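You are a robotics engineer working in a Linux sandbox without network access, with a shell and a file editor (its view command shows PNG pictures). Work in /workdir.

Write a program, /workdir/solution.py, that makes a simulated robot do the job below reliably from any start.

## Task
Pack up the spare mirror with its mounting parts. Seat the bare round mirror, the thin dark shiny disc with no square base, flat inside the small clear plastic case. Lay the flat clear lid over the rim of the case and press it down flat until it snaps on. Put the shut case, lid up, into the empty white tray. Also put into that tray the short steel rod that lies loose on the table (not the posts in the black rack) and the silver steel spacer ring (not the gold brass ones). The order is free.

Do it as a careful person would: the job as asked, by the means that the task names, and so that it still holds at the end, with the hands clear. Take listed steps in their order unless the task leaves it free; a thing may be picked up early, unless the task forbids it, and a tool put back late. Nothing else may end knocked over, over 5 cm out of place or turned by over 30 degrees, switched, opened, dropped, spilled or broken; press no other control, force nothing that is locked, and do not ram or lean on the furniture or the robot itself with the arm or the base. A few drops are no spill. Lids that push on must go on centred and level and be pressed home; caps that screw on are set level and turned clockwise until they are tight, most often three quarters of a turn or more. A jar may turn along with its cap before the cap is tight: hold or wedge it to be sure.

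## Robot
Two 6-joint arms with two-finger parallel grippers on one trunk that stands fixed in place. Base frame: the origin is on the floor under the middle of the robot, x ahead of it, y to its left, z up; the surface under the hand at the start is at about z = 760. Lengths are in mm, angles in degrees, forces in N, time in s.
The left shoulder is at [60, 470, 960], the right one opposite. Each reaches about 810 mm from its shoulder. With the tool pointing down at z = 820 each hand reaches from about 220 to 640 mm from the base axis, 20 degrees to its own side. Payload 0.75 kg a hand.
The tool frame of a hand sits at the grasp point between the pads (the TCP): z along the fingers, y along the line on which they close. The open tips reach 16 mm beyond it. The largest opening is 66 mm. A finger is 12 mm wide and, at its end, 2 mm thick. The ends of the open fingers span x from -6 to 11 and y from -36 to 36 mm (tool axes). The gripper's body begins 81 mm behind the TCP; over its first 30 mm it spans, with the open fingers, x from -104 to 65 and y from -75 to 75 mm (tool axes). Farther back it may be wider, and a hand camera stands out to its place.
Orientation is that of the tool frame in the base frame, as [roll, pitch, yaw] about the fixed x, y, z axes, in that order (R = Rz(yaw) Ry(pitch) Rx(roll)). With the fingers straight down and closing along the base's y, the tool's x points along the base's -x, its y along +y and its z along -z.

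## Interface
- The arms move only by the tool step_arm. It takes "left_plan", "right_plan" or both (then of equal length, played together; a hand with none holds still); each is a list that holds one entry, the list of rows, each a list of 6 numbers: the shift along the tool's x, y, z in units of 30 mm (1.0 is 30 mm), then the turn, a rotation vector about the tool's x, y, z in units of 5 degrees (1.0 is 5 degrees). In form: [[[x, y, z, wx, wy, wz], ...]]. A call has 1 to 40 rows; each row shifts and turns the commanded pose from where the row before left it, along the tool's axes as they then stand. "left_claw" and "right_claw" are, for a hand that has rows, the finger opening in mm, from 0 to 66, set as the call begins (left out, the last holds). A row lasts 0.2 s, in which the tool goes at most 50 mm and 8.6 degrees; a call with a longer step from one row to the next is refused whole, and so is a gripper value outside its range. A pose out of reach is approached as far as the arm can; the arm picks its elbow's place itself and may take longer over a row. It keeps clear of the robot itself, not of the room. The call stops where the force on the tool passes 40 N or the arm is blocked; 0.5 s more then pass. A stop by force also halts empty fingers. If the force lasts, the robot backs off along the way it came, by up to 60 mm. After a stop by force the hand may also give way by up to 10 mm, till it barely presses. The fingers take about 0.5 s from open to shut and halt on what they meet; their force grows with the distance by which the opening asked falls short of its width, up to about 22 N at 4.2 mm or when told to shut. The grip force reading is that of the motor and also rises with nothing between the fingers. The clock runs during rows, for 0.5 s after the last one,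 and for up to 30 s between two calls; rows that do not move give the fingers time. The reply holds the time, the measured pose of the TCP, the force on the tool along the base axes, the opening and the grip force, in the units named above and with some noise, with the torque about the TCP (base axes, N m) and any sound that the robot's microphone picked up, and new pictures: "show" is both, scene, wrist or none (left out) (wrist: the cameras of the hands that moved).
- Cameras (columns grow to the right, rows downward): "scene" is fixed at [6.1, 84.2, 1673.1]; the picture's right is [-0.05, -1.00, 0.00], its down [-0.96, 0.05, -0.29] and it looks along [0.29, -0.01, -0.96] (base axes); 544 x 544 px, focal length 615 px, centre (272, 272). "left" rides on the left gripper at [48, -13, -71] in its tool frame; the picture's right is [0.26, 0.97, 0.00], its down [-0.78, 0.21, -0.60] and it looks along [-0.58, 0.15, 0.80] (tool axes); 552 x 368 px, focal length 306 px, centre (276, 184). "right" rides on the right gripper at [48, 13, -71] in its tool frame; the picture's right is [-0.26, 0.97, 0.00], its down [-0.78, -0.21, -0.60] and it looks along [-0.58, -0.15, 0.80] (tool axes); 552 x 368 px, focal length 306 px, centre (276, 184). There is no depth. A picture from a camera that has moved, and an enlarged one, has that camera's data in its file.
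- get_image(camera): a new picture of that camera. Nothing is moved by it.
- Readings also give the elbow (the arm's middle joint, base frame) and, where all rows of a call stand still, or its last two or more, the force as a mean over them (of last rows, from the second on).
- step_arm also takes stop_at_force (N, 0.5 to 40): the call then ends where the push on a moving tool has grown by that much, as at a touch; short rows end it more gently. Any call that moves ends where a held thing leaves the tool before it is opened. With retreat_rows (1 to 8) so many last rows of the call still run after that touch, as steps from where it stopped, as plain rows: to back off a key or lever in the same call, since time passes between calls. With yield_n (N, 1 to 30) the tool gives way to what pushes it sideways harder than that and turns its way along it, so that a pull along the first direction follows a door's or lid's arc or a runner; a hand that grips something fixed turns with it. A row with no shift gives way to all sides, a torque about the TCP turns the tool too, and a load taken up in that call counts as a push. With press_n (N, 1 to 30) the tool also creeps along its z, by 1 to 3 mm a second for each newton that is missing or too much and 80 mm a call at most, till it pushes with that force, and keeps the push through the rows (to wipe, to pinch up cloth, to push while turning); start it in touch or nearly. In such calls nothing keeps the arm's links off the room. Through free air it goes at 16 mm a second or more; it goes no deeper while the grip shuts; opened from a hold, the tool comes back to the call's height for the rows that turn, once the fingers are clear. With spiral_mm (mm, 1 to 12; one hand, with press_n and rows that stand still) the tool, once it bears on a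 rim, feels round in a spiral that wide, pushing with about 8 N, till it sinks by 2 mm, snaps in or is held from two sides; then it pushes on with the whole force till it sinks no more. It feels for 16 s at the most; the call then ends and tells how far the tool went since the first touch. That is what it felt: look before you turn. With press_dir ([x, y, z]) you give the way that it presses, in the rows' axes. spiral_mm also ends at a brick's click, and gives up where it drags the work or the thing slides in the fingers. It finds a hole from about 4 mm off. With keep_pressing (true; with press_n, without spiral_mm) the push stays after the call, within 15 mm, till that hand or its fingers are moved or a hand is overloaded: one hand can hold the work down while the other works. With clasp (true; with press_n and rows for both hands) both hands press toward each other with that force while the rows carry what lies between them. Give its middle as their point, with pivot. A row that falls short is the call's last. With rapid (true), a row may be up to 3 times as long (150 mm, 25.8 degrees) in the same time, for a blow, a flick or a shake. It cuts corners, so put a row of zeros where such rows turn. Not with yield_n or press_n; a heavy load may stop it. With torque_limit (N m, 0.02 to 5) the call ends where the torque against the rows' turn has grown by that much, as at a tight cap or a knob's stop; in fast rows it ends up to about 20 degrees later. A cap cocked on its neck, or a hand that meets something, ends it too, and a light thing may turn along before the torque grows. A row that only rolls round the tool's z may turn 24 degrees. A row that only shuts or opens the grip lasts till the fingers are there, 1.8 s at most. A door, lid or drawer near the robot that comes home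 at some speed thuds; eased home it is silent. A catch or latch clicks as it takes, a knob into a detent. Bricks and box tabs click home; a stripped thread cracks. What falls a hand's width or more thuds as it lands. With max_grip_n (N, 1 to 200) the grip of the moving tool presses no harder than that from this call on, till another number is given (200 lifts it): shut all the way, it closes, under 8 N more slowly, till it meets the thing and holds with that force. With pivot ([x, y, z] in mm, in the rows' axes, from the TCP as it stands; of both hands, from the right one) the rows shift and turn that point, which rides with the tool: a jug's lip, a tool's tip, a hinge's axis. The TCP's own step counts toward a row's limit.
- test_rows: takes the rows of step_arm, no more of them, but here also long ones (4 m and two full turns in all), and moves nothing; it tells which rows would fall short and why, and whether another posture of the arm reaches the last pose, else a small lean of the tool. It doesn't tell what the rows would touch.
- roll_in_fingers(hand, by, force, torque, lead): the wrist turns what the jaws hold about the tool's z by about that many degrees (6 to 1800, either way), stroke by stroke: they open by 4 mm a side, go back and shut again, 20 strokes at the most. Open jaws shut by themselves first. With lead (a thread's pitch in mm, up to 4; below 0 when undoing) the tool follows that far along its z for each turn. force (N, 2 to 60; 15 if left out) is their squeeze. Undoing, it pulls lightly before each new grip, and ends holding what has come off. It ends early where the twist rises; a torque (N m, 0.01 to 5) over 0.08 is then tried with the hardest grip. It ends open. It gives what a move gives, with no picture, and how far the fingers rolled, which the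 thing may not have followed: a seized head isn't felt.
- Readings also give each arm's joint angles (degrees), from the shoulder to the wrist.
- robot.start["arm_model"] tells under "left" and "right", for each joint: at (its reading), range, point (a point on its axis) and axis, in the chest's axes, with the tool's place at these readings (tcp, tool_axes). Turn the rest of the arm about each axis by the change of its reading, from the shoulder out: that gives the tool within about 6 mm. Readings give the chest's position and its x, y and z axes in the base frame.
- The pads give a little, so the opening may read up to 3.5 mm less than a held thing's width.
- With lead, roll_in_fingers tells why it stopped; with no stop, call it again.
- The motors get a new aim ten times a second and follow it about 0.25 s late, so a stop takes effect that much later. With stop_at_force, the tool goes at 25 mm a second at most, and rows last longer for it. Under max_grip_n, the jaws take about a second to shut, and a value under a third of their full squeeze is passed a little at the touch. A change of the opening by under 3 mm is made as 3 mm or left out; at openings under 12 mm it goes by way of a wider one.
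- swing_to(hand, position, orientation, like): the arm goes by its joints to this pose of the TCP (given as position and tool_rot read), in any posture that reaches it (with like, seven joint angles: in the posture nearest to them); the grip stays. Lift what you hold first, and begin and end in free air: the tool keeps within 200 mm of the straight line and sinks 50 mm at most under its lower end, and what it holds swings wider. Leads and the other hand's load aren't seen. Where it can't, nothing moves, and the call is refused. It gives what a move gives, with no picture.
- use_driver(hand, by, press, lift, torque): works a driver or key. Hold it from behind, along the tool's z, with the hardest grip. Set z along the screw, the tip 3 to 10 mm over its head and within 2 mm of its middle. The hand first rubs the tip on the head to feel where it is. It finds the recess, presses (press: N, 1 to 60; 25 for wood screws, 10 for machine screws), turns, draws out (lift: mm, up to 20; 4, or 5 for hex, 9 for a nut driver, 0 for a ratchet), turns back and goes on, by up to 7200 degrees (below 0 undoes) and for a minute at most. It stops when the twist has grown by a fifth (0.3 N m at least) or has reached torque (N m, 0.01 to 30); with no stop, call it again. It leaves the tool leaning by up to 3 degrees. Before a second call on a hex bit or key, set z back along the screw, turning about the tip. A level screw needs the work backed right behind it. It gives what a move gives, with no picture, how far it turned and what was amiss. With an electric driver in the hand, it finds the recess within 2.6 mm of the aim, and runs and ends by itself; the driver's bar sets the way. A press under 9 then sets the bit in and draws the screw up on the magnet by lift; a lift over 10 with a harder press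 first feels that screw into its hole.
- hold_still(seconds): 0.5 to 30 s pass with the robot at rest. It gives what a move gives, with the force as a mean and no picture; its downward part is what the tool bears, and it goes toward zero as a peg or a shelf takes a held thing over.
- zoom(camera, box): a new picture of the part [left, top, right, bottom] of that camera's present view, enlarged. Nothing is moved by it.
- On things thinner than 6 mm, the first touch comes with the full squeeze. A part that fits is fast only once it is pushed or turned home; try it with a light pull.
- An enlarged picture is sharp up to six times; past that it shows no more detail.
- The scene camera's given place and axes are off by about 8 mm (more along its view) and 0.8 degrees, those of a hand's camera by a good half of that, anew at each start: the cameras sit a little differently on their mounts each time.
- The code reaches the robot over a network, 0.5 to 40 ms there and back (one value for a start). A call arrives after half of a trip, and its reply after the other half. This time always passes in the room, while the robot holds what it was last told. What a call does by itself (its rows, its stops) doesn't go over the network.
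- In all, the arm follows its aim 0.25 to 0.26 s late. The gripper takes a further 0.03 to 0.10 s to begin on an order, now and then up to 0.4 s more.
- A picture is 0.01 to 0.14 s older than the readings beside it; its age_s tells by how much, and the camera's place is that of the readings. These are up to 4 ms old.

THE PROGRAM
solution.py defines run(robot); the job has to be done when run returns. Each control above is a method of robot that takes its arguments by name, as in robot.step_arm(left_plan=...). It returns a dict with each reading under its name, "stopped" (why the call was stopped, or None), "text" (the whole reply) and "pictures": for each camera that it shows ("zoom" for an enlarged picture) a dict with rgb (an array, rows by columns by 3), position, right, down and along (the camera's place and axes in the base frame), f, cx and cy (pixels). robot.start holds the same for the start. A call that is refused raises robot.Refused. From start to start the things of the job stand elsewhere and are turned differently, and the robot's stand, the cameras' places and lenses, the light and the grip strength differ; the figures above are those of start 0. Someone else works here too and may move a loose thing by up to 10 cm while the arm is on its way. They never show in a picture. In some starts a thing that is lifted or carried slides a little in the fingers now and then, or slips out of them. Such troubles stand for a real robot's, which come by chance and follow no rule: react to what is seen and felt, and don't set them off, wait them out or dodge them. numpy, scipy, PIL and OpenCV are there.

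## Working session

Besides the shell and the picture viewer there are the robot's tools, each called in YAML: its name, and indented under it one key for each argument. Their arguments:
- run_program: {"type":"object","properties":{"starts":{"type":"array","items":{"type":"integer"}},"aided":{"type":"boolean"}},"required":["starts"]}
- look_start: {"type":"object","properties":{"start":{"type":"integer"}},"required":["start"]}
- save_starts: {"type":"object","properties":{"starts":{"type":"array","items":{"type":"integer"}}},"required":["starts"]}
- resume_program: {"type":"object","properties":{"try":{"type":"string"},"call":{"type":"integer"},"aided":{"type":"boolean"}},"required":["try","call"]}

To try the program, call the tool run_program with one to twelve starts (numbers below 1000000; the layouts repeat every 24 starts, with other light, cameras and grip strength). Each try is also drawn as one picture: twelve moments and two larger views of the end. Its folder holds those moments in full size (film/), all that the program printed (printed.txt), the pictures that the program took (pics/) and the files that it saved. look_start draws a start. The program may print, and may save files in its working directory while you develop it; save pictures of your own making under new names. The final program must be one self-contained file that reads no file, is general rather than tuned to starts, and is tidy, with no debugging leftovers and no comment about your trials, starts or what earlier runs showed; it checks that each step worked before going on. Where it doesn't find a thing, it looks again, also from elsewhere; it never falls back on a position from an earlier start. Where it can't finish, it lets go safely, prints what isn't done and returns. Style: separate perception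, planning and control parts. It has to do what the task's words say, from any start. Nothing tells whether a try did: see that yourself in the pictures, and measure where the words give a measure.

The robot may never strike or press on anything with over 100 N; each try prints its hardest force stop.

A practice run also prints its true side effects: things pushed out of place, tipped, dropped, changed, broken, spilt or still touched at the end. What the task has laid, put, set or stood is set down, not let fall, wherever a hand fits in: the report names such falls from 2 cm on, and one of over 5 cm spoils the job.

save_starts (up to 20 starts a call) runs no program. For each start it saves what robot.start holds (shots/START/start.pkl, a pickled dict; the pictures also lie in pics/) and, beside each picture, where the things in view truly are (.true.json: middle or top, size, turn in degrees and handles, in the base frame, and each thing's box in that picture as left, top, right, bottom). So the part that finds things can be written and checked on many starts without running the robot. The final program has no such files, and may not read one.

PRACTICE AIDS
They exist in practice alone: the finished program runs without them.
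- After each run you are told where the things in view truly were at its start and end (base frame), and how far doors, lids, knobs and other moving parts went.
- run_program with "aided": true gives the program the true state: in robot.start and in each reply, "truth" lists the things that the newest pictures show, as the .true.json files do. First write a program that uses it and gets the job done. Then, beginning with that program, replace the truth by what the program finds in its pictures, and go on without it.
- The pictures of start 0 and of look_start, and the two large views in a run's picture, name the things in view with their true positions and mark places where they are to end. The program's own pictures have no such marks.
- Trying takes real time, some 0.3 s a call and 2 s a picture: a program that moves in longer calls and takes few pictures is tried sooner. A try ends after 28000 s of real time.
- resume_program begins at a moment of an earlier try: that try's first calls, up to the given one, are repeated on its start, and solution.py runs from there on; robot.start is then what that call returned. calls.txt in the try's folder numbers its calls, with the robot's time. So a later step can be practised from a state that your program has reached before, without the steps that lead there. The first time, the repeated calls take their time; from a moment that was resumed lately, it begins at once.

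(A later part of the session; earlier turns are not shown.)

```bash
cd /workdir && cat src/p4_things.py
```

```text
# --------------------------------------------------------------------------------------
# Perception: the things of the job
# --------------------------------------------------------------------------------------

@dataclass(frozen=True)
class Kind:
    """Shape of a thing. Its frame has the origin under its middle and x along its length."""
    name: str
    length: float
    width: float
    height: float
    contrast: float  # how strong its edges are at least
    sure: float  # the share of them that must show, for it to be taken as found
    round: bool = False


MIRROR = Kind("mirror", 25.4, 25.4, 6.0, 0.06, 0.8, round=True)
SPACER = Kind("spacer ring", 25.0, 25.0, 11.0, 0.08, 0.86, round=True)
ROD = Kind("rod", 50.0, 12.7, 12.7, 0.2, 0.86)
LID = Kind("lid", 72.0, 52.0, 6.5, 0.035, 0.9)
CASE = Kind("case", 70.0, 50.0, 22.0, 0.05, 0.88)
TRAY = Kind("tray", 150.0, 110.0, 18.0, 0.04, 0.85)
KINDS = (TRAY, CASE, LID, ROD, SPACER, MIRROR)
FLOOR = {TRAY: 3.8, CASE: 4.0}  # height of a container's floor
SPACER_BORE = 6.6
RIB_HEIGHT, RIB_PLACE = 4.0, 29.75  # the lid's plate stands on two ribs, which go into the case
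WALL = {CASE: 3.0, TRAY: 2.0}
TAPER = {CASE: 0.3, TRAY: 3.0}  # how far the foot stands back from the rim


def wire_of(kind, eye):
    """The edges of a thing as an eye sees them, both in the thing's frame."""
    if kind.round:
        top = circle_wire(kind.width / 2, kind.height - 0.4)
        foot = (top * (1, 1, 0) + (0, 0, 0.4))[faces(top, eye)]
        parts = [top, foot]
        if kind is SPACER:
            parts.append(circle_wire(SPACER_BORE / 2, kind.height, 12))
    elif kind is ROD:
        radius, half = kind.width / 2, kind.length / 2
        axis = strokes([[1 - half, 0, radius], [half - 1, 0, radius]], 2.0)
        parts = [axis + side * radius * sideways(axis, eye) for side in (-1, 1)]
        for side in (-1, 1):
            end = circle_wire(radius - 0.3, 0, 24)[..., [2, 0, 1]] + (side * half, 0, radius)
            outward = np.abs(sideways(end, eye)[:, 0, 0]) > 0.6
            lit = ((end[:, 0] - (side * half, 0, radius)) * (eye - end[:, 0])).sum(1) > 0
            parts.append(end[outward & (lit != (side * eye[0] > half))])
    elif kind is LID:
        top = box_wire(kind.length, kind.width, kind.height - 0.2, 2)
        parts = [top - faces(top, eye)[:, None, None] * (0, 0, kind.height - 0.2 - RIB_HEIGHT)]
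        for middle, side in itertools.product((-RIB_PLACE, RIB_PLACE), (-1, 1)):
            x = middle + 1.1 * side
            z = 0.4 if side * (eye[0] - x) > 0 else RIB_HEIGHT
            parts.append(strokes([[x, -14, z], [x, 14, z]], 3.0))
    else:
        wall, corner = WALL[kind], 0.07 * kind.length
        rim = box_wire(kind.length - wall, kind.width - wall, kind.height - 0.7, corner,
                       kind.length / 35)
        foot = box_wire(kind.length - wall, kind.width - wall, 1.0, corner, kind.length / 35)
        foot = foot + (wall / 2 - TAPER[kind]) * sideways(foot, np.array([0, 0, 1e6]))
        across = 1.1 * sideways(rim, eye)
        near = faces(foot, eye)
        parts = [foot[near], (rim + across)[near == (kind is TRAY)], rim - across]
    return np.concatenate(parts)


def top_outline(kind):
    """The level outline by which a thing is searched for."""
    if kind.round:
        return circle_wire(kind.width / 2, kind.height, 36)
    if kind is ROD:
        return box_wire(kind.length, kind.width, kind.height / 2, 2, 3.0)
    inset = WALL.get(kind, 0)
    return box_wire(kind.length - inset, kind.width - inset, kind.height - inset / 2,
                    0.05 * kind.length, kind.length / 14)


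@dataclass(frozen=True, eq=False)
class Thing:
    kind: Kind
    pose: np.ndarray
    support: float = 1.0  # share of its visible edges that were seen
    shown: float = 1.0  # share of its edges that were in view

    @property
    def xy(self):
        return self.pose[:2, 3]

    @property
    def foot(self):
        return self.pose[2, 3]

    @property
    def yaw(self):
        return heading(self.pose)

    def wire(self, view):
        return wire_of(self.kind, apply(inverse(self.pose), view.eye))

    def edges(self, view):
        return apply(self.pose, self.wire(view))

    def hull(self, view, margin=0.0):
        """The pixels of its outline, widened by this many mm."""
        kind = self.kind
        if kind.round:
            ring = circle_wire(kind.width / 2 + margin, 0, 24).mean(1)
        else:
            ring = box_wire(kind.length + 2 * margin, kind.width + 2 * margin, 0, 0.5).mean(1)
        pixels = view.project(apply(self.pose, np.vstack([ring, ring + (0, 0, kind.height)])))
        return cv2.convexHull(pixels.astype(np.float32))[:, 0]

    def distance(self, xy):
        """How far places lie outside its footprint; negative inside."""
        local = np.abs((np.asarray(xy) - self.xy) @ rot_z(self.yaw)[:2, :2])
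        if self.kind.round:
            return np.linalg.norm(local, axis=-1) - self.kind.width / 2
        over = local - (self.kind.length / 2, self.kind.width / 2)
        return np.linalg.norm(np.maximum(over, 0), axis=-1) + np.minimum(over.max(-1), 0)


def lying(kind, xy, yaw, foot=TABLE):
    return Thing(kind, pose(rot_z(yaw), [xy[0], xy[1], foot]))


def footprint(kind, step=4.0):
    """Points all over the underside of a thing, in its frame."""
    xs, ys = (np.linspace(-size / 2, size / 2, int(size / step) + 2) for size in (kind.length, kind.width))
    points = at_height(np.stack(np.meshgrid(xs, ys), -1).reshape(-1, 2), 0)
    if kind.round:
        points /= np.maximum(np.linalg.norm(points, axis=1, keepdims=True) / (kind.width / 2), 1)
    return points


FLAT = (2.0, 2.0, 0.05, 1e-4, 1e-4, 3 * DEG)  # doubt of a thing that lies on a known level
HELD = (2.0, 0.3, 0.4, 0.3 * DEG, 0.7 * DEG, 0.5 * DEG)  # and of one between the fingers


def refine(thing, view, doubt=FLAT, slacks=(2.5, 1.0)):
    """The thing, moved onto its edges in the view. `doubt` is along and about its own axes."""
    doubt = np.array(doubt)
    if thing.kind.round:
        doubt[5] = 1e-4
    for slack in slacks:
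        wire, start = thing.wire(view), thing.pose

        def placed(values):
            return start @ pose(rot(values[3:]), values[:3])

        end = placed(fit_wire(view, lambda values: apply(placed(values), wire), doubt, slack))
        thing = Thing(thing.kind, end, *wire_support(view, apply(end, wire), thing.kind.contrast))
    return thing


def settle(thing, view, reach):
    """The thing at the place within this reach where it fits the view best."""
    wire = thing.wire(view)

    def placed(values):
        return thing.pose @ pose(rot_z(values[2]), (values[0], values[1], 0))

    turn = 0 if thing.kind.round else reach / thing.kind.length
    values = scan_wire(view, lambda values: apply(placed(values), wire), np.array([reach, reach, turn]),
                       2 * thing.kind.contrast)
    return refine(Thing(thing.kind, placed(values)), view, slacks=(1.2, 0.8))


def as_held(load, view):
    """A held thing as the view shows it; it has slid in the fingers if that fits clearly better."""
    firm, wire = refine(load, view, HELD), load.wire(view)
    play = min(load.kind.height / 2, 8)

    def placed(values):
        return load.pose @ pose(rot([0, values[2], 0]), (values[0], 0, values[1] - 0.8 * play))

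    values = scan_wire(view, lambda values: apply(placed(values), wire), np.array([6, play, 8 * DEG]),
                       2 * load.kind.contrast)
    slid = refine(Thing(load.kind, placed(values)), view, HELD, slacks=(1.2, 0.8))
    if slid.support > max(firm.support + 0.15, 0.8):
        return slid
    return firm if load.kind is LID else load


class EdgeMap:
    """Crisp edges of a view by direction, on one level, for searching outlines.

    The table's texture is soft, so crisp edges stand out even where a clear part is faint.
    """
    DIRECTIONS = 18

    def __init__(self, view, low, high, level):
        self.view, self.level, self.grid = view.past_trunk(), level, Grid(low, high, 1.0)
        rows, cols = self.grid.shape
        fine_grid = Grid(self.grid.low - 0.25, self.grid.low - 0.3 + (rows, cols), 0.5)
        image, valid = self.view.flatten(fine_grid, level)
        tone = np.log(image + 25)
        slopes = [[cv2.Sobel(blur(tone, sigma), cv2.CV_32F, dx, 1 - dx, ksize=1) / 2
                   for dx in (0, 1)] for sigma in (0.6, 2.0)]
        strengths = []
        for angle in np.arange(self.DIRECTIONS) * np.pi / self.DIRECTIONS:
            c, s = float(np.cos(angle)), float(np.sin(angle))
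            line = np.zeros((9, 9), np.float32)
            for t in range(-4, 5):
                line[4 + round(-s * t), 4 + round(c * t)] += 1 / 9
            fine, coarse = (cv2.filter2D(cv2.addWeighted(a, c, b, s, 0), -1, line) for a, b in slopes)
            ones = np.ones((1, 3), np.float32)
            crisp = (np.sqrt(cv2.transform(fine * fine, ones))
                     - 1.3 * np.sqrt(cv2.transform(coarse * coarse, ones)))
            strengths.append(np.maximum(crisp, 0) * valid)
        floor = 0.008 + 1.5 * blur(np.mean(strengths, 0), 5)
        self.edges = []
        for strength in strengths:
            share = cv2.dilate(strength ** 2 / (strength ** 2 + floor ** 2), np.ones((3, 3)))
            self.edges.append(cv2.resize(share, (cols, rows), interpolation=cv2.INTER_AREA))
        self.valid = cv2.resize(np.float32(valid), (cols, rows), interpolation=cv2.INTER_AREA)

    def search(self, kind, count=12):
        """The best few places for the outline of this kind."""
        outline, eye = top_outline(kind), self.view.eye
        scale = (eye[2] - self.level) / (eye[2] - TABLE - outline[0, 0, 2])
        yaws = [0.0] if kind.round else np.arange(0, np.pi, 3.0 / kind.length)
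        pad = int(kind.length * scale)
        rows, cols = self.grid.shape
        layers = [np.pad(edge + 0.35 * (1 - self.valid), pad, constant_values=0.2)
                  for edge in self.edges]
        best, best_yaw = np.zeros((rows, cols), np.float32), np.zeros((rows, cols), np.float32)
        for yaw in yaws:
            turned = scale * outline[..., :2] @ rot_z(yaw)[:2, :2].T
            normals = np.angle((turned[:, 1] - turned[:, 0]) @ [1, 1j]) + np.pi / 2
            total = np.zeros((rows, cols), np.float32)
            for (i, j), k in zip(np.rint(turned.mean(1)).astype(int) + pad,
                                 np.rint(normals * self.DIRECTIONS / np.pi).astype(int)):
                total += layers[k % self.DIRECTIONS][i:i + rows, j:j + cols]
            best_yaw[total > best] = yaw
            best = np.maximum(best, total)
        found = []
        for _ in range(count):
            i, j = np.unravel_index(best.argmax(), best.shape)
            xy = eye[:2] + (self.grid.place((i, j)) - eye[:2]) / scale
            found.append(replace(lying(kind, xy, best_yaw[i, j]), support=best[i, j] / len(outline)))
            cv2.circle(best, (int(j), int(i)), 7, 0, -1)
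        return found


def colours_at(view, pixels):
    pixels = np.reshape(pixels, (-1, 2))
    pixels = np.rint(pixels[view.shows(pixels)]).astype(int)
    return view.rgb[pixels[:, 1], pixels[:, 0]]


def colours_around(thing, view, margins):
    rings = [thing.hull(view, margin) for margin in margins]
    rings = [at_height(np.vstack([ring, ring[:1]]), 0) for ring in rings]
    return colours_at(view, np.vstack([strokes(ring, 2.0)[:, 0, :2] for ring in rings]))


def bore_share(ring, view):
    """How much of a bore's outline shows in the middle of a ring's top."""
    wire = apply(ring.pose, circle_wire(SPACER_BORE / 2, SPACER.height, 16))
    shifts = itertools.product((-0.5, 0, 0.5), (-0.5, 0, 0.5), (0,))
    return max(wire_support(view, wire + shift, SPACER.contrast)[0] for shift in shifts)


def looks_right(thing, view):
    """Rules out look-alikes: parts on a base or in a rack, brass rings, print, a ring for a mirror."""
    if thing.kind in (TRAY, CASE, LID):
        return True
    close, wide = colours_around(thing, view, (2.5, 4, 6, 9, 12)), colours_around(thing, view, (15, 25, 35))
    own = colours_at(view, view.project(apply(thing.pose, footprint(thing.kind) * 0.8
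                                              + (0, 0, thing.kind.height))))
    if min(len(close), len(wide), len(own)) < 10:
        return False
    table = np.percentile(wide, 70, axis=0) + 10

    def golden(colours):
        relative = (colours + 10) / table
        return relative[:, 2] < 0.68 * relative[:, :2].mean(1)

    if np.mean(golden(close) | (close.mean(1) < 0.4 * table.mean())) > 0.33:
        return False
    if thing.kind is ROD:
        return golden(own).mean() < 0.5
    if thing.kind is SPACER:
        pattern = wire_support(view, apply(thing.pose, circle_wire(8, SPACER.height, 24)), 0.2)[0]
        return golden(own).mean() < 0.5 and bore_share(thing, view) > 0.62 and pattern < 0.38
    return bore_share(refine(Thing(SPACER, thing.pose), view), view) < 0.62


def level_for(kind, xy, others):
    """The height on which a thing rests here."""
    level = TABLE
    for other in others:
        if other.distance(xy) < -4 and other.kind in (TRAY, CASE, LID):
            sinks = other.kind in FLOOR and other.kind.width > kind.width
            if sinks or (other.kind, kind) == (CASE, LID) or kind.width < other.kind.width / 2:
                level = max(level, other.foot + (FLOOR[other.kind] if sinks else other.kind.height))
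    return level


def fits_among(thing, others):
    """False if the thing would take up the place of another."""
    for other in others:
        if other.kind in (TRAY, CASE, LID) and other.kind.width > thing.kind.width + 5:
            continue
        if other.distance(thing.xy) < 0.3 * thing.kind.width and thing.kind.width < other.kind.width + 5:
            return False
    return True


def cuts_wall(thing, others):
    """True if a mirror would pass through the case's wall, whose edges can add up to a circle."""
    gaps = [other.distance(thing.xy) for other in others if other.kind is CASE]
    return thing.kind is MIRROR and any(2 - WALL[CASE] - MIRROR.width / 2 < gap < 8 for gap in gaps)


def without(view, thing):
    """The view without the part that a thing takes up."""
    view = copy.copy(view)
    view.valid = cv2.fillConvexPoly(view.valid.copy(), np.rint(thing.hull(view, 1.5)).astype(np.int32), 0)
    return view


def past_rim(view, thing, others):
    """The view without what the tray's rim hides, if this is a low thing beside the tray."""
    for other in others:
        if other.kind is TRAY and thing.kind.height < TRAY.height and 0 < other.distance(thing.xy) < 25:
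            return without(view, Thing(replace(TRAY, height=0), raised(other.pose, TRAY.height)))
    return view


def confinement(thing, board):
    """Zero with bare table all around a thing; it grows among the bench's equipment."""
    places = Grid(thing.xy - 130, thing.xy + 130, 10).points().reshape(-1, 2)
    return max(0.85 - board.open_share(places[np.abs(thing.distance(places) - 25) < 15]), 0)


def find(kind, edges, board, others, lenience=0.0):
    """The best match for this kind anywhere in the edge map, or None."""
    matches = []
    for guess in edges.search(kind):
        if not fits_among(guess, others):
            continue
        view = past_rim(edges.view, guess, others)
        thing = settle(lying(kind, guess.xy, guess.yaw, level_for(kind, guess.xy, others)), view, 6)
        score = (thing.support - 0.25 * (1 - thing.shown) * kind.round - 0.15 * cuts_wall(thing, others)
                 - 0.35 * confinement(thing, board) * (thing.foot < TABLE + 2))
        if score > kind.sure - lenience and thing.shown > 0.45 and looks_right(thing, view):
            matches.append((score + 0.5 * guess.support, thing))
    return max(matches, key=lambda match: match[0])[1] if matches else None


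def find_rod_in(tray, view, others):
    """The rod in the tray, or None. Its outline fades into the floor, but its gloss stands out."""
    floor, grid = tray.foot + FLOOR[TRAY], Grid(tray.xy - 95, tray.xy + 95, 1.0)
    level, places = floor + 0.7 * ROD.height, grid.points()
    image, valid = view.flatten(grid, level)
    at_rim = view.on_plane(view.project(at_height(places, level)), tray.foot + TRAY.height)
    free = np.uint8(valid & (tray.distance(at_rim) < -WALL[TRAY]) & (tray.distance(places) < -4))
    for other in others:
        if other is not tray and tray.distance(other.xy) < 0:
            outline = grid.index(view.on_plane(other.hull(view, 1.5), level))
            cv2.fillConvexPoly(free, np.rint(outline[:, ::-1]).astype(np.int32), 0)
    contrast = cv2.morphologyEx(np.log(image.mean(2) + 25), cv2.MORPH_GRADIENT, disc(2))
    blobs, count = ndimage.label((contrast > 0.45) & (cv2.erode(free, disc(2)) > 0))
    for label in range(1, count + 1):
        points = places[blobs == label]
        if len(points) > 150:
            variances, axes = np.linalg.eigh(np.cov(points.T))
            width, length = np.sqrt(12 * variances)
            if 7 < width < 24 and abs(length - ROD.length) < 18:
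                return lying(ROD, points.mean(0), np.arctan2(axes[1, 1], axes[0, 1]), floor)
    return None


def confirm(thing, view, vet=True):
    """The thing as the view shows it, if it is still about where it was; else None.

    To vet it for a look-alike, the view has to show its surroundings as well.
    """
    same = settle(thing, view, 8)
    if thing.kind is ROD:  # its gloss can pass for its side
        near = settle(thing, view, 2)
        same = near if near.support > same.support - 0.05 else same
    if same.shown < 0.12:
        return None
    if thing.kind is SPACER and thing.foot > TABLE + 2:  # its side fades into a plain floor
        return same if same.support > 0.55 else None
    if same.support > thing.kind.sure - 0.1 and (not vet or looks_right(same, view)):
        return same
    return None


def is_gone(thing, view):
    """True if the view shows enough of a thing's place to tell that it is not there."""
    same = settle(thing, view, 4)
    return same.shown > 0.3 and same.support < 0.6


def is_just_there(thing, view):
    """True if the view shows a thing within a millimetre of its place."""
    edges, shifts = thing.edges(view), itertools.product((-0.7, 0, 0.7), (-0.7, 0, 0.7), (0,))
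    return max(wire_support(view, edges + shift, thing.kind.contrast)[0] for shift in shifts) > 0.75


def centred(thing, hand):
    """A thing in the frame of the hand that has shut on it, and so centred and squared it."""
    local = inverse(hand) @ thing.pose
    turn = -wrap(heading(local), np.pi / 2 if thing.kind is ROD else np.pi)
    return Thing(thing.kind, nudged(local, np.array([0, -local[1, 3], 0, 0, 0, turn])))


def find_clutter(board, things, grid):
    """Holes of the table that something other than these things hides."""
    nodes = np.array(list(board.holes))
    low = nodes.min(0) - 3
    hidden = np.ones(nodes.max(0) - low + 4, bool)
    hidden[tuple((nodes - low).T)] = False
    places = board.origin + (np.moveaxis(np.indices(hidden.shape), 0, -1) + low) @ board.axes.T
    inside = np.all((grid.index(places) > 12) & (grid.index(places) < np.subtract(grid.shape, 12)), -1)
    hidden &= inside & (places[..., 0] > board.front + HOLE_PITCH)
    for thing in things:
        hidden &= thing.distance(places) > 10 + 0.6 * thing.kind.height
    return places[hidden & (ndimage.uniform_filter(hidden * 9.0, 3) > 2.5)]
```

```bash
cd /workdir && cat src/p5_hand.py src/p6_plan.py
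```

```text
# --------------------------------------------------------------------------------------
# Perception: the hands
# --------------------------------------------------------------------------------------
# A hand's frame lies midway between its fingertips. z points up the fingers, y along the
# line on which they close, and the hand camera looks toward +x.

HAND_IN_TOOL = pose(np.diag([-1.0, 1, -1]), (2.8, 0, 17.0))
KNUCKLES = np.array(list(itertools.product((-14, 14), (-50, 50), (72,))), float)
BODY = at_height([(x, y) for x in (-28, 28) for y in (-78, -40, 40, 78)]  # its rail and housings
                 + [(x, y) for x in (-62, 60, 90, 120) for y in (-24, 0, 24)], 98)


def finger_section(opening, side, height):
    """Corners of a finger at this height over its tip: inner near, inner far, outer far, near."""
    near, far = -4.87 - 0.207 * height, 4.87 + 0.349 * height
    inner = side * (opening / 2 + 0.094 * height)
    outer = side * (opening / 2 + 2.0 + 0.426 * height)
    return np.array([[near, inner, height], [far, inner, height],
                     [far, outer, height], [near, outer, height]])


def finger_outline(opening, height):
    """The fingers' outline as the hand camera sees it; the dark side is always the same."""
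    parts = []
    for side in (-1, 1):
        tip, top = finger_section(opening, side, 0), finger_section(opening, side, height)
        for a, b in ((top[3], tip[3]), (tip[0], tip[1]), (tip[1], top[1])):
            parts.append(strokes([a, b][::-side], 1.0)[1:-1])
    return np.concatenate(parts)


def find_mount(view, mount, opening):
    """The camera's true pose on its hand, from the outline of the open fingers; or None."""
    def sample(image, pixels):
        return cv2.remap(image, pixels.astype(np.float32), None, cv2.INTER_LINEAR,
                         borderMode=cv2.BORDER_REPLICATE)

    def across(wire, camera):
        ends = view.project(wire, camera)
        tangent = ends[:, 1] - ends[:, 0]
        return ends.mean(1), tangent[:, ::-1] * (1, -1) / np.linalg.norm(tangent, axis=1)[:, None]

    grey, wire = view.rgb[..., :2].mean(2), finger_outline(opening, 15)
    _, normal = across(wire, mount)
    shifts = np.array(list(itertools.product(np.arange(-14.0, 14.1), repeat=3)))
    pixels = view.project(wire.mean(1) - shifts[:, None], mount)
    dark = blur(np.clip(grey, 30, 90), 1)
    contrast = (sample(dark, pixels + 2 * normal) - sample(dark, pixels - 2 * normal)).mean(1)
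    twist, prior = np.r_[shifts[contrast.argmax()], 0, 0, 0], np.r_[[4.0] * 3, [0.3 * DEG] * 3]
    offsets = np.arange(-5, 5.1, 0.25)
    for height in (15, 30, 30):
        wire = finger_outline(opening, height)
        middle, normal = across(wire, nudged(mount, twist))
        profiles = sample(grey, middle[:, None] + offsets[:, None] * normal[:, None])
        slopes = ndimage.gaussian_filter1d(profiles, 2.5, axis=1, order=1)
        miss = offsets[slopes.argmax(1)]
        good = (slopes.max(1) > 2.5) & (np.abs(miss) < 4.6) & view.shows(middle, 6)

        def residuals(x):
            moved = view.project(wire.mean(1), nudged(mount, x)) - middle
            return np.r_[(((moved * normal).sum(1) - miss) / np.hypot(0.5, miss))[good], x / prior]

        twist, _ = gauss_newton(residuals, twist, TWIST_STEPS, 2)
    return nudged(mount, twist) if np.mean(good & (np.abs(miss) < 1.1)) > 0.55 else None


def mask_fingers(view, mount, opening):
    """Marks the part of a hand view that the fingers hide."""
    hidden = np.zeros_like(view.valid)
    for side in (-1, 1):
        finger = np.vstack([finger_section(opening, side, height) for height in (0, 62)])
        knuckle = np.array(list(itertools.product(
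            (-18, 20), side * (opening / 2 + np.array([8, 46])), (55, 78))))
        for corners in (finger, knuckle):
            hull = cv2.convexHull(np.rint(view.project(corners, mount)).astype(np.int32))
            cv2.fillConvexPoly(hidden, hull, 1)
    view.valid = 1 - cv2.dilate(hidden, disc(4 * view.f / 306))


class Chain:
    """Kinematics of an arm: between joint readings and the pose that they give the hand."""

    def __init__(self, start, side):
        model = {key: np.array(value) for key, value in start["arm_model"][side].items()}
        chest = pose(np.transpose(start["chest axes"]), start["chest position"])
        self.used = used = np.linalg.norm(model["axis"], axis=1) > 0.5
        self.rest, self.limits = DEG * model["at"][used], DEG * model["range"][used]
        self.points = apply(chest, model["point"][used])
        self.axes = model["axis"][used] @ chest[:3, :3].T
        self.axes /= np.linalg.norm(self.axes, axis=1, keepdims=True)
        tool = pose(Rotation.from_matrix(model["tool_axes"].T).as_matrix(), model["tcp"])
        self.hand = chest @ tool @ HAND_IN_TOOL
        self.shoulder, self.wrist = self.points[1], apply(inverse(self.hand), self.points[4])

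    def forward(self, joints):
        """The hand's pose, and its twist for each joint's turn."""
        moved, axes, points = np.eye(4), [], []
        turns = rot(self.axes * (joints - self.rest)[:, None])
        for axis, point, turn in zip(self.axes, self.points, turns):
            axes.append(moved[:3, :3] @ axis)
            points.append(apply(moved, point))
            moved = moved @ pose(turn, point - turn @ point)
        hand = moved @ self.hand
        return hand, np.hstack([np.cross(axes, hand[:3, 3] - np.array(points)), axes]).T

    def solve(self, hand, near):
        """Joint angles for this pose, or None if it is out of reach."""
        joints = np.array(near, float)
        for _ in range(60):
            now, jac = self.forward(joints)
            step = np.linalg.lstsq(jac, twist_between(now, hand), rcond=None)[0]
            joints += step * min(1, 0.3 / (np.abs(step).max() + 1e-12))
            if np.abs(step).max() < 1e-5:
                return wrap(joints)
        return None

    def posture(self, hand):
        """Joint angles for this pose in the arm's usual posture, or None."""
        def bearing(p):
            return np.angle((apply(p, self.wrist) - self.shoulder)[:2] @ [1, 1j])

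        near = self.rest.copy()
        near[0] += wrap(bearing(hand) - bearing(self.hand)) * self.axes[0, 2]
        rough, jac = self.forward(near)
        near[5] += twist_between(rough, hand)[3:] @ jac[3:, 5]
        return self.solve(hand, near)

    def allows(self, joints):
        margin = 8 * DEG
        return bool(np.all((joints > self.limits[:, 0] + margin) & (joints < self.limits[:, 1] - margin)))


class PoseError:
    """How far a hand truly lies from its reading, learnt from camera fixes.

    A Gaussian process: joint offsets, sag and frame offsets, and a smooth remainder.
    """
    NOISE = np.r_[[0.3] * 3, [0.1 * DEG] * 3]
    REMAINDER = np.r_[[1.2] * 3, [0.3 * DEG] * 3]
    RANGE = DEG * np.array([25, 25, 30, 25, 30, 60])

    def __init__(self, chain):
        self.chain, self.fixes = chain, []
        self.inverse, self.weights = np.zeros((0, 0)), np.zeros(0)

    def _effects(self, joints):
        hand, jac = self.chain.forward(joints)
        frame = np.eye(6)
        frame[:3, 3:] = np.cross(np.eye(3), hand[:3, 3] - (350, 0, TABLE)).T
        return np.hstack([jac * 2 * DEG, jac * jac[2] / 500 * DEG,
                          frame * np.r_[[7] * 3, [0.4 * DEG] * 3],
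                          np.kron(np.eye(2), hand[:3, :3]) * np.r_[[1.5] * 3, [0.5 * DEG] * 3]])

    def _kernel(self, joints, effects):
        blocks = [effects @ other_effects.T + np.diag(self.REMAINDER ** 2)
                  * np.exp(-0.5 * np.sum(((joints - other) / self.RANGE) ** 2))
                  for other, other_effects, _ in self.fixes]
        return np.hstack([np.zeros((6, 0))] + blocks)

    def add(self, joints, true_pose):
        twist = twist_between(self.chain.forward(joints)[0], true_pose)
        self.fixes = self.fixes[-29:] + [(joints, self._effects(joints), twist)]
        age = np.arange(len(self.fixes))[::-1]
        noise = np.outer(1 + np.minimum(age, 2), self.NOISE).ravel()
        kernel = np.vstack([self._kernel(*fix[:2]) for fix in self.fixes])
        self.inverse = np.linalg.inv(kernel + np.diag(noise ** 2))
        self.weights = self.inverse @ np.concatenate([fix[2] for fix in self.fixes])

    def twist(self, joints):
        return self._kernel(joints, self._effects(joints)) @ self.weights

    def joints_for(self, target):
        """Joint readings at which the hand truly has this pose; None if it is out of reach."""
        joints = self.chain.posture(target)
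        for _ in range(3):
            if joints is not None:
                joints = self.chain.solve(nudged(target, -self.twist(joints)), joints)
        return joints if joints is not None and self.chain.allows(joints) else None

    def doubt(self, joints):
        """How far off the corrected position may still be."""
        effects = self._effects(joints)
        kernel = self._kernel(joints, effects)
        spread = effects @ effects.T + np.diag(self.REMAINDER ** 2) - kernel @ self.inverse @ kernel.T
        return float(np.sqrt(np.diag(spread)[:2].max()))


# --------------------------------------------------------------------------------------
# Planning: which arm takes a thing, how, and where exactly it goes
# --------------------------------------------------------------------------------------

@dataclass(frozen=True)
class Grip:
    """A way to hold a kind of thing."""
    tip: float  # height of the fingertips over its foot
    opening: float  # on the way down to it
    release: float  # on letting go
    force: float
    back: float = 0.0  # how far the hand stands back from the middle
    turn: float = 0.0  # zero where the fingers close across its width
    cost: float = 0.0


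# The hand camera has to see both ends of the lid. A rod along a wall is taken by its ends.
GRIPS = {MIRROR: [Grip(1.8, 42, 33, 15)], SPACER: [Grip(3.5, 42, 34, 20)],
         LID: [Grip(2.4, 66, 64, 12, back=7)], CASE: [Grip(7.0, 66, 60, 14)],
         ROD: [Grip(3.0, 30, 22, 20)] + [Grip(3.0, 66, 60, 20, back, 90 * DEG, 20 + abs(back))
                                         for back in (0, 4, -4)]}
LEANS = np.array([0, -8, 8, -16]) * DEG  # about the line on which the fingers close
LID_REST = 20.3  # the foot of a lid that lies on the case, over that of the case
CARRY = TABLE + 40  # underside of a carried thing: over all else, yet low in case it slips
STRAY = 100.0  # how far someone may have moved a thing
SHARED = 562.0  # within this of both shoulders, either arm works with ease
EASY = 12.0  # a plan that costs more is worth a detour by way of the shared zone


@dataclass(frozen=True, eq=False)
class Plan:
    side: str
    grasp: np.ndarray  # the hand's pose in the thing's frame
    cost: float


def penalty(value, soft, hard, weight):
    """Nothing up to `soft`, rising to `weight` at `hard`, and infinite beyond."""
    share = np.maximum((value - soft) / (hard - soft), 0)
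    return np.where(share > 1, np.inf, weight * share ** 2)


def spread(poses, points):
    return np.einsum("nij,pj->npi", poses[:, :3, :3], points) + poses[:, None, :3, 3]


def finger_points(opening):
    """Points on the fingers, and on the line along which their tips close."""
    sections = np.array([finger_section(opening, side, height)
                         for side in (-1, 1) for height in range(0, 29, 4)])
    outlines = np.concatenate([sections, (sections + np.roll(sections, 1, 1)) / 2])
    return np.vstack([*outlines, [(0, y, 0) for y in np.arange(-opening / 2, opening / 2, 2)]])


def clearance(points, obstacles):
    """How near each set of points comes to the things, or their walls, that reach up to it."""
    least = np.full(len(points), 50.0)
    for other in obstacles:
        gap, share = other.distance(points[..., :2]), (points[..., 2] - other.foot) / other.kind.height
        if other.kind in WALL:
            gap = np.maximum(gap, -gap - WALL[other.kind] - TAPER[other.kind] * (1 - share))
        least = np.minimum(least, np.where(share < 1.1, gap, 50).min(1))
    return least


def is_in(thing, container):
    """True if a thing's whole footprint lies within the container."""
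    return bool(container.distance(apply(thing.pose, footprint(thing.kind))[:, :2]).max() < 0)


def riders(kind, things):
    """The kinds of the things that move along with this one, itself included."""
    if kind not in FLOOR or kind not in things:
        return [kind]
    base = things[kind]
    return [other.kind for other in things.values()
            if other is base or (other.foot > base.foot + 1 and base.distance(other.xy) < 0)]


def apart_from(kind, things):
    """The things that stay where they are when this one is moved."""
    return [other for other in things.values() if other.kind not in riders(kind, things)]


def grasps(kind, grip):
    """The hand's poses for a grip: turned about the vertical, and leaning to gain reach."""
    turns = grip.turn + np.arange(0, 360, 15 if kind.round else 180) * DEG
    return np.array([pose(rot_z(turn), (0, 0, grip.tip + 4 * abs(lean)))
                     @ pose(rot([0, lean, 0]), (-grip.back, 0, 0))
                     for turn in turns for lean in LEANS])


def grip_of(kind, grasp):
    """The grip that goes with this pose of the hand in a thing's frame."""
    return max(GRIPS[kind], key=lambda grip: abs(np.cos(heading(grasp) - grip.turn)))


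class Planner:
    """Weighs hand poses and resting places by reach, view and room."""

    def __init__(self, errors, clutter, front):
        self.errors, self.front = errors, front
        self.chains = {side: error.chain for side, error in errors.items()}
        self.clutter = cKDTree(np.vstack([clutter, [(1e4, 0)]]))

    def _crowding(self, points, reach):
        """The share of each set of points that is near things which are not of the job."""
        return np.mean(self.clutter.query(points[..., :2], distance_upper_bound=reach)[0] < reach, 1)

    def reaches(self, side, hand):
        """True if the arm can take up this pose down at the table, and rise from it."""
        joints = self.errors[side].joints_for(hand)
        return (joints is not None and self.errors[side].joints_for(raised(hand, 45)) is not None
                and apply(self.chains[side].forward(joints)[0], KNUCKLES)[:, 0].min() > TRUNK_FRONT)

    def _ranked(self, side, hands, costs, count):
        """The indices of the cheapest hand poses that the arm reaches."""
        order = np.argsort(costs, kind="stable")[:60]
        return list(itertools.islice(
            (k for k in order if np.isfinite(costs[k]) and self.reaches(side, hands[k])), count))

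    def hand_cost(self, side, hands, opening, obstacles):
        chain = self.chains[side]
        wrist = spread(hands, chain.wrist[None])[:, 0] - chain.shoulder
        reach = np.linalg.norm(wrist, axis=1)
        roll = wrap(heading(hands) - np.arctan2(wrist[:, 1], wrist[:, 0]))
        cost = (penalty(reach, 528, 586, 14) + penalty(-reach, -260, -170, 8)
                + penalty(np.abs(roll), 120 * DEG, 158 * DEG, 4)
                + penalty(np.abs(heading(hands)), 45 * DEG, 181 * DEG, 8)
                + penalty(TRUNK_FRONT - spread(hands, KNUCKLES)[..., 0].min(1), -16, 14, 10)
                + 300 * (1 - hands[:, 2, 2]))
        usable = np.isfinite(cost)
        fingers = spread(hands[usable], finger_points(opening))
        cost[usable] += (penalty(-clearance(fingers, obstacles), -12, -0.5, 8)
                         + 4 * self._crowding(fingers[:, ::9], 18)
                         + 10 * self._crowding(spread(hands[usable], BODY), 25))
        return cost

    def _table_cost(self, kind, poses, obstacles):
        """How badly these poses on the bare table suit a thing."""
        points = spread(poses, footprint(kind))
        cost = (penalty(-clearance(points, obstacles), -25, -3, 6) + 30 * self._crowding(points[:, ::5], 22)
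                + penalty(self.front - points[..., 0].min(1), -40, -12, 4))
        for other in obstacles:
            cost[other.distance(poses[:, :2, 3]) < 0] = np.inf
        return cost

    def goals(self, kind, base, things):
        """Poses at which a thing could be set down on this base, and their costs.

        With no base, they lie on the table where both arms reach.
        """
        turns = np.arange(0, 360, 15 if kind.round else 30 if base is None else 90) * DEG
        obstacles = apart_from(kind, things)
        if base is None:
            frame, places = np.eye(4), at_height(Grid((230, -90), (400, 91), 15).points(), TABLE)
        elif kind is LID:
            seats = [pose(rot_z(turn), (0, 0, LID_REST)) for turn in (0, np.pi)]
            return things[CASE].pose @ seats, np.zeros(2)
        elif base is CASE:
            frame, places = things[CASE].pose, at_height([(0, 0)], FLOOR[CASE])
        else:
            along, across = ((28, 33), (0, 4)) if kind is CASE else ((24, 32, 40), (17, 23, 29))
            places = [(a * x, b * y) for x in along for y in across for a in (-1, 1) for b in (-1, 1)]
            frame, places = things[TRAY].pose, at_height(np.unique(places, axis=0), FLOOR[TRAY])
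        poses = frame @ [pose(rot_z(turn), place) for place in places.reshape(-1, 3) for turn in turns]
        if base is None:
            cost = self._table_cost(kind, poses, obstacles)
            for chain in self.chains.values():
                reach = np.linalg.norm(poses[:, :2, 3] - chain.shoulder[:2], axis=1)
                cost += penalty(reach, 510, SHARED - 8, 3)
        else:
            cost = penalty(-clearance(spread(poses, footprint(kind)), obstacles), -12, -3, 6)
        if base is TRAY:
            ends = (poses[:, :3, 3] - frame[:3, 3]) @ frame[:3, 0]
            for other in obstacles:
                if other.kind in (ROD, SPACER) and kind is not CASE and is_in(other, things[TRAY]):
                    cost += 4 * (ends * apply(inverse(frame), other.pose[:3, 3])[0] < 0)
        best = np.argsort(cost, kind="stable")[:500]
        best = best[np.isfinite(cost[best])]
        return poses[best], cost[best]

    def _best_place(self, side, kind, grasp, poses, cost, things):
        """The best of these poses for a thing that is held like this, and its whole cost."""
        obstacles = [other for other in apart_from(kind, things) if (kind, other.kind) != (LID, CASE)]
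        cost = cost + self.hand_cost(side, poses @ grasp, grip_of(kind, grasp).release, obstacles)
        for k in self._ranked(side, poses @ grasp, cost, 1):
            return poses[k], float(cost[k])
        return None, np.inf

    def best_goal(self, side, kind, grasp, base, things, near=None):
        """Where to set down a thing that is held like this; it rather keeps to the pose `near`."""
        poses, cost = self.goals(kind, base, things)
        if near is not None:
            cost = cost + np.minimum(np.linalg.norm(poses[:, :2, 3] - near[:2, 3], axis=1) / 4
                                     + np.abs(wrap(heading(poses) - heading(near))) / (8 * DEG), 2)
        return self._best_place(side, kind, grasp, poses, cost, things)[0]

    def transfer(self, kind, base, things, avoid=()):
        """The cheapest way to take a thing to this base; its cost is infinite if there is none.

        `avoid` lists hand poses that have been tried in vain.
        """
        thing, best = things[kind], Plan("", np.eye(4), np.inf)
        poses, goal_cost = self.goals(kind, base, things)
        obstacles = [other for other in apart_from(kind, things)
                     if not (other.kind is CASE and kind is LID and thing.foot > TABLE + 10)]
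        for grip, side in itertools.product(GRIPS[kind], self.chains):
            options = grasps(kind, grip)
            hands, leans = thing.pose @ options, np.resize(LEANS, len(options))
            costs = grip.cost + self.hand_cost(side, hands, grip.opening, obstacles)
            for hand in avoid:
                costs += 2.5 * ((np.linalg.norm(hands[:, :2, 3] - hand[:2, 3], axis=1) < 25)
                                & (np.abs(wrap(heading(hands) - heading(hand))) < 40 * DEG))
            for lean in LEANS:
                hopeful = np.where((leans == lean) & (costs < best.cost), costs, np.inf)
                for k in self._ranked(side, hands, hopeful, 1 if kind.round else 2):
                    cost = costs[k] + self._best_place(side, kind, options[k], poses, goal_cost, things)[1]
                    if cost < best.cost:
                        best = Plan(side, options[k], cost)
        return best

    def refuge(self, side, load, grasp, things, astray):
        """A place on the table for a held thing, best out of the range of one that is `astray`."""
        kind = load.kind
        places = at_height(Grid((235, -300), (420, 330), 20).points().reshape(-1, 2), TABLE)
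        poses = np.array([pose(rot_z(load.yaw + turn), place) for place in places for turn in (0, -0.6, 0.6)])
        cost = (self._table_cost(kind, poses, apart_from(kind, things))
                + np.linalg.norm(poses[:, :2, 3] - load.xy, axis=1) / 100)
        if astray is not None:
            cost += np.maximum(STRAY + kind.length / 2 - astray.distance(poses[:, :2, 3]), 0) / 8
        return self._best_place(side, kind, grasp, poses, cost, things)[0]

    def standpoints(self, side, kind, goal, grasp, base, things, view, mount):
        """Poses for a held thing near its goal, from which the camera shows the base past it.

        `view` tells which part of the camera's picture the fingers and the thing leave free.
        """
        offsets = at_height(Grid((-144, -108), (49, 109), 12).points().reshape(-1, 2), 0)
        offsets = offsets @ rot_z(heading(goal @ grasp)).T
        poses = np.array([pose(goal[:3, :3], (*goal[:2, 3], CARRY) + offset) for offset in offsets])
        rim = box_wire(base.kind.length, base.kind.width, base.kind.height, 5, 3.0)
        lengthwise, rim = np.abs(rim[:, 1, 0] - rim[:, 0, 0]) > 0.1, apply(base.pose, rim.mean(1))
        merit = []
        for camera in poses @ grasp @ mount:
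            shown = (view.shows(view.project(rim, camera), 12)
                     & view.shows(view.project(rim - (0, 0, 8), camera)))
            sharpness = shown * (120 / np.linalg.norm(rim - camera[:3, 3], axis=1)) ** 2
            merit.append(min(sharpness[lengthwise].sum(), sharpness[~lengthwise].sum()))
        below = spread(poses, footprint(kind)) * (1, 1, 0) + (0, 0, TABLE)
        cost = (40 / (np.array(merit) + 1) + np.linalg.norm(offsets, axis=1) / 80
                + self.hand_cost(side, poses @ grasp, kind.width, []) / 2
                + 30 * self._crowding(below[:, ::5], 22) + 8 * (below[..., 0].min(1) < self.front + 10))
        cost[below[..., 0].min(1) < TRUNK_FRONT + 5] = np.inf
        if kind is LID:  # what lies under it shows through and blurs its outline
            for other in things.values():
                cost += {LID: 0, CASE: 10}.get(other.kind, 3) * (other.distance(below[..., :2]).min(1) < 8)
        ranked = []
        while len(ranked) < 3 and np.isfinite(cost).any():
            ranked.append(poses[cost.argmin()])
            cost[np.linalg.norm(offsets - offsets[cost.argmin()], axis=1) < 30] = np.inf
        return ranked

    def lookout(self, place):
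        """The side and the pose of a hand that looks over the table from this place, or None."""
        hands = np.array([pose(rot_z(turn), place) for turn in np.arange(-40, 41, 20) * DEG])
        costs = {side: self.hand_cost(side, hands, 66, []) + np.abs(heading(hands)) for side in self.chains}
        side = min(costs, key=lambda side: costs[side].min())
        return (side, hands[costs[side].argmin()]) if np.isfinite(costs[side]).any() else None

    def is_shared(self, thing):
        """True if both arms work on this thing with ease."""
        return all(np.linalg.norm(thing.xy - chain.shoulder[:2]) < SHARED for chain in self.chains.values())
```

```bash
cd /workdir && cat src/p7_arm.py
```

```text
# --------------------------------------------------------------------------------------
# Control: one arm
# --------------------------------------------------------------------------------------

STILL = [0.0] * 6


class Arm:
    """Moves a hand to true poses, against the joints' friction and the readings' errors."""
    FRICTION = DEG * np.array([0.13, 1.2, 0.38, 0.13, 0.22, 0.24])  # a joint trails its aim by this
    STIFFNESS = 1000 * np.array([300, 300, 550, 70, 70, 70])  # N mm for each radian that it gives

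    def __init__(self, robot, side):
        self.robot, self.side = robot, side
        self.chain = Chain(robot.start, side)
        self.error = PoseError(self.chain)
        self.mount = None  # the camera's pose in the hand's frame
        self.held = None  # what the fingers hold, in the hand's frame
        self.slack = np.zeros(6)  # how far each joint's aim leads it now
        self.strain = np.zeros(6)  # and how much farther, where the last move was held up
        self.snapped = False  # whether a snap has been heard since the last grip
        self._read(robot.start)

    def _read(self, reply):
        side = self.side
        turn = Rotation.from_euler("xyz", reply[f"{side}_tool_rot"], degrees=True).as_matrix()
        self.reading = pose(turn, reply[f"{side}_position"]) @ HAND_IN_TOOL
        rough = DEG * np.array(reply[f"{side}_joint angles"])[self.chain.used]
        fine = self.chain.solve(self.reading, rough)
        self.joints = rough if fine is None else fine
        self.opening, self.force = reply[f"{side}_width"], np.array(reply[f"{side}_force"])

    def _step(self, rows, opening=None, **options):
        if opening is not None:
            options[f"{self.side}_claw"] = float(np.clip(opening, 0, 66))
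        try:
            reply = self.robot.step_arm(**{f"{self.side}_plan": [rows]}, **options)
        except self.robot.Refused as refusal:
            raise Trouble(f"the {self.side} arm refused a move: {refusal}") from refusal
        self._read(reply)
        self.snapped |= "snap" in str(reply.get("heard"))
        return reply

    @property
    def pose(self):
        """Where the hand truly is, as far as is known."""
        return nudged(self.reading, self.error.twist(self.joints))

    @property
    def load(self):
        """The held thing, in the base frame."""
        return Thing(self.held.kind, self.pose @ self.held.pose)

    def is_holding(self):
        """True if the fingers stand as far apart as what they are to hold."""
        if self.held is None:
            return False
        endwise = abs(self.held.pose[1, 0]) > 0.7
        return -4.5 < self.opening - (self.held.kind.length if endwise else self.held.kind.width) < 2.5

    def _joints_for(self, target):
        """Joint readings for a pose. Out of reach it is drawn inward, the more the higher it is."""
        inward = np.r_[self.chain.shoulder[:2] - target[:2, 3], 0, 0, 0, 0]
        leeway = max(target[2, 3] - TABLE - 20, 6) / 2 * inward / np.linalg.norm(inward)
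        for share in (0, 0.25, 0.5, 1):
            joints = self.error.joints_for(nudged(target, share * leeway))
            if joints is not None:
                return joints
        raise Trouble(f"the {self.side} arm cannot reach {target[:3, 3].round()}")

    def _line(self, start, end, speed):
        """Joint angles along a straight line of the hand, eased at both ends."""
        a, b = self.chain.forward(start)[0], self.chain.forward(end)[0]
        shift = b[:3, 3] - a[:3, 3]
        size = max(np.linalg.norm(shift) / speed, np.abs(end - start).max() / (7 * DEG))
        errors = self.error.twist(start)[:3], self.error.twist(end)[:3]
        path = []
        for share in (1 - np.cos(np.linspace(0, np.pi, int(1.6 * size) + 3)[1:])) / 2:
            rough = start + share * (end - start)
            bow = (1 - share) * errors[0] + share * errors[1] - self.error.twist(rough)[:3]
            turn = self.chain.forward(rough)[0][:3, :3]
            fine = self.chain.solve(pose(turn, a[:3, 3] + share * shift + bow), rough)
            path.append(fine if fine is not None and self.chain.allows(fine) else rough)
        return path

    def _led(self, path):
        """Aims that lead each joint along the path by its friction, and the last directions."""
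        lead, turned, anchor = self.slack, np.zeros(6), path[0]
        aims = [path[0] + lead]
        for before, after in zip(path, path[1:]):
            moving = np.abs(after - anchor) > 0.03 * DEG
            turned = np.where(moving, np.sign(after - anchor), turned)
            anchor = np.where(moving, after, anchor)
            lead = np.where(moving, turned * self.FRICTION, lead)
            if np.abs(before + lead - aims[-1]).max() > 0.5 * DEG:
                aims.append(before + lead)
            aims.append(after + lead)
        return aims, turned

    def _rows(self, aims):
        """Rows that take the commanded pose through these aims."""
        tools = [self.chain.forward(aim)[0] @ inverse(HAND_IN_TOOL) for aim in aims]
        rows = []
        for start, end in zip(tools, tools[1:]):
            whole = twist_between(start, end)
            count = 1 + int(max(np.linalg.norm(whole[:3]) / 46, np.linalg.norm(whole[3:]) / (8.2 * DEG)))
            for k in range(count):
                step = inverse(nudged(start, whole * k / count)) @ nudged(start, whole * (k + 1) / count)
                rows.append(np.r_[step[:3, 3] / 30, rotvec(step[:3, :3]) / (5 * DEG)].tolist())
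        return rows

    def move(self, *targets, speed=35.0, opening=None):
        """Goes in straight lines through these poses, at up to `speed` mm a row."""
        path = [self.joints]
        for target in targets:
            path += self._line(path[-1], self._joints_for(target), speed)
        aims, turned = self._led(path)
        rows = self._rows(aims)
        for first in range(0, len(rows), 40):
            stopped = self._step(rows[first:first + 40], opening)["stopped"]
            if stopped:
                self.slack = np.zeros(6)
                raise Trouble(f"the {self.side} arm was stopped: {stopped}")
        slack = np.clip(aims[-1] - self.joints, -self.FRICTION, self.FRICTION)
        self.strain = aims[-1] - self.joints - slack
        went = (turned != 0) & (np.abs(self.joints - path[0]) > 0.03 * DEG)
        self.slack = slack + 0.7 * went * (turned * self.FRICTION - slack)

    def lower(self, target):
        """Goes down to a pose in short steps, until it is there or rests on something."""
        pushes = []
        for level in (4.5, 4.5, 2, 2, 0, 0, 0, 0):
            off = self.pose[:3, 3] - target[:3, 3]
            if off[2] < level + 0.6 and np.linalg.norm(off[:2]) < (1.3 if level else 2):
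                continue
            height = np.clip(off[2], 0, level)
            self.move(raised(target, height), speed=5)
            pushes.append(self.force[2])
            lag = self.pose[2, 3] - target[2, 3] - height
            if lag > 0.7 and pushes[-1] > np.clip(pushes[0], 3, 15) + 7:
                aim = self.joints + self.slack
                self._step(self._rows([aim + self.strain, aim]))
                self.strain = np.zeros(6)
                return
        if np.linalg.norm(self.pose[:3, 3] - target[:3, 3]) > 5:
            raise Trouble(f"the {self.side} hand does not get down to {target[:3, 3].round()}")

    def rise(self, height, speed=15):
        """Goes straight up until the fingertips are about this high."""
        for _ in range(3):
            if self.pose[2, 3] < height - 5:
                self.move(raised(self.pose, height - self.pose[2, 3]), speed=speed)

    def open(self, opening):
        self._step([STILL] * 3, opening)
        self.held = None

    def grip(self, force):
        self._step([STILL] * 6, 0, max_grip_n=force)
        self.snapped = False

    def press(self, forces):
        """Presses straight down with these forces in turn until something snaps; then eases off.

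        The joints give unequally, so each is led by its own share of the load. Else the hand
        would also push outward.
        """
        rest, levers = self.joints, -self.chain.forward(self.joints)[1][2]
        lead = np.where(np.abs(levers) > 50, np.sign(levers) * self.FRICTION, self.slack)
        aims = [rest + self.slack + self.strain]
        for force in forces:
            aims.append(rest + lead + force * levers / self.STIFFNESS)
            stopped = self._step(self._rows(aims[-2:]) + [STILL])["stopped"]
            if stopped or self.snapped:
                break
        self._step([STILL] if stopped else self._rows([aims[-1], (aims[-1] + rest) / 2, rest]))
        self.slack = self.strain = np.zeros(6)

    def look(self, board):
        """A picture of the hand camera, which also tells where the hand truly is.

        Returns None until the camera has seen its own fingers and the table's holes.
        """
        view = View(self._step([STILL], show="wrist")["pictures"][self.side])
        if self.mount is None:
            self.mount = find_mount(view, inverse(self.reading) @ view.pose, self.opening)
        if self.mount is None:
            return None
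        view.pose = self.pose @ self.mount
        mask_fingers(view, self.mount, self.opening)
        if board.locate(view, min(14, 2 + self.error.doubt(self.joints))):
            self.error.add(self.joints, view.pose @ inverse(self.mount))
            view.pose = self.pose @ self.mount
        return view if self.error.fixes else None
```

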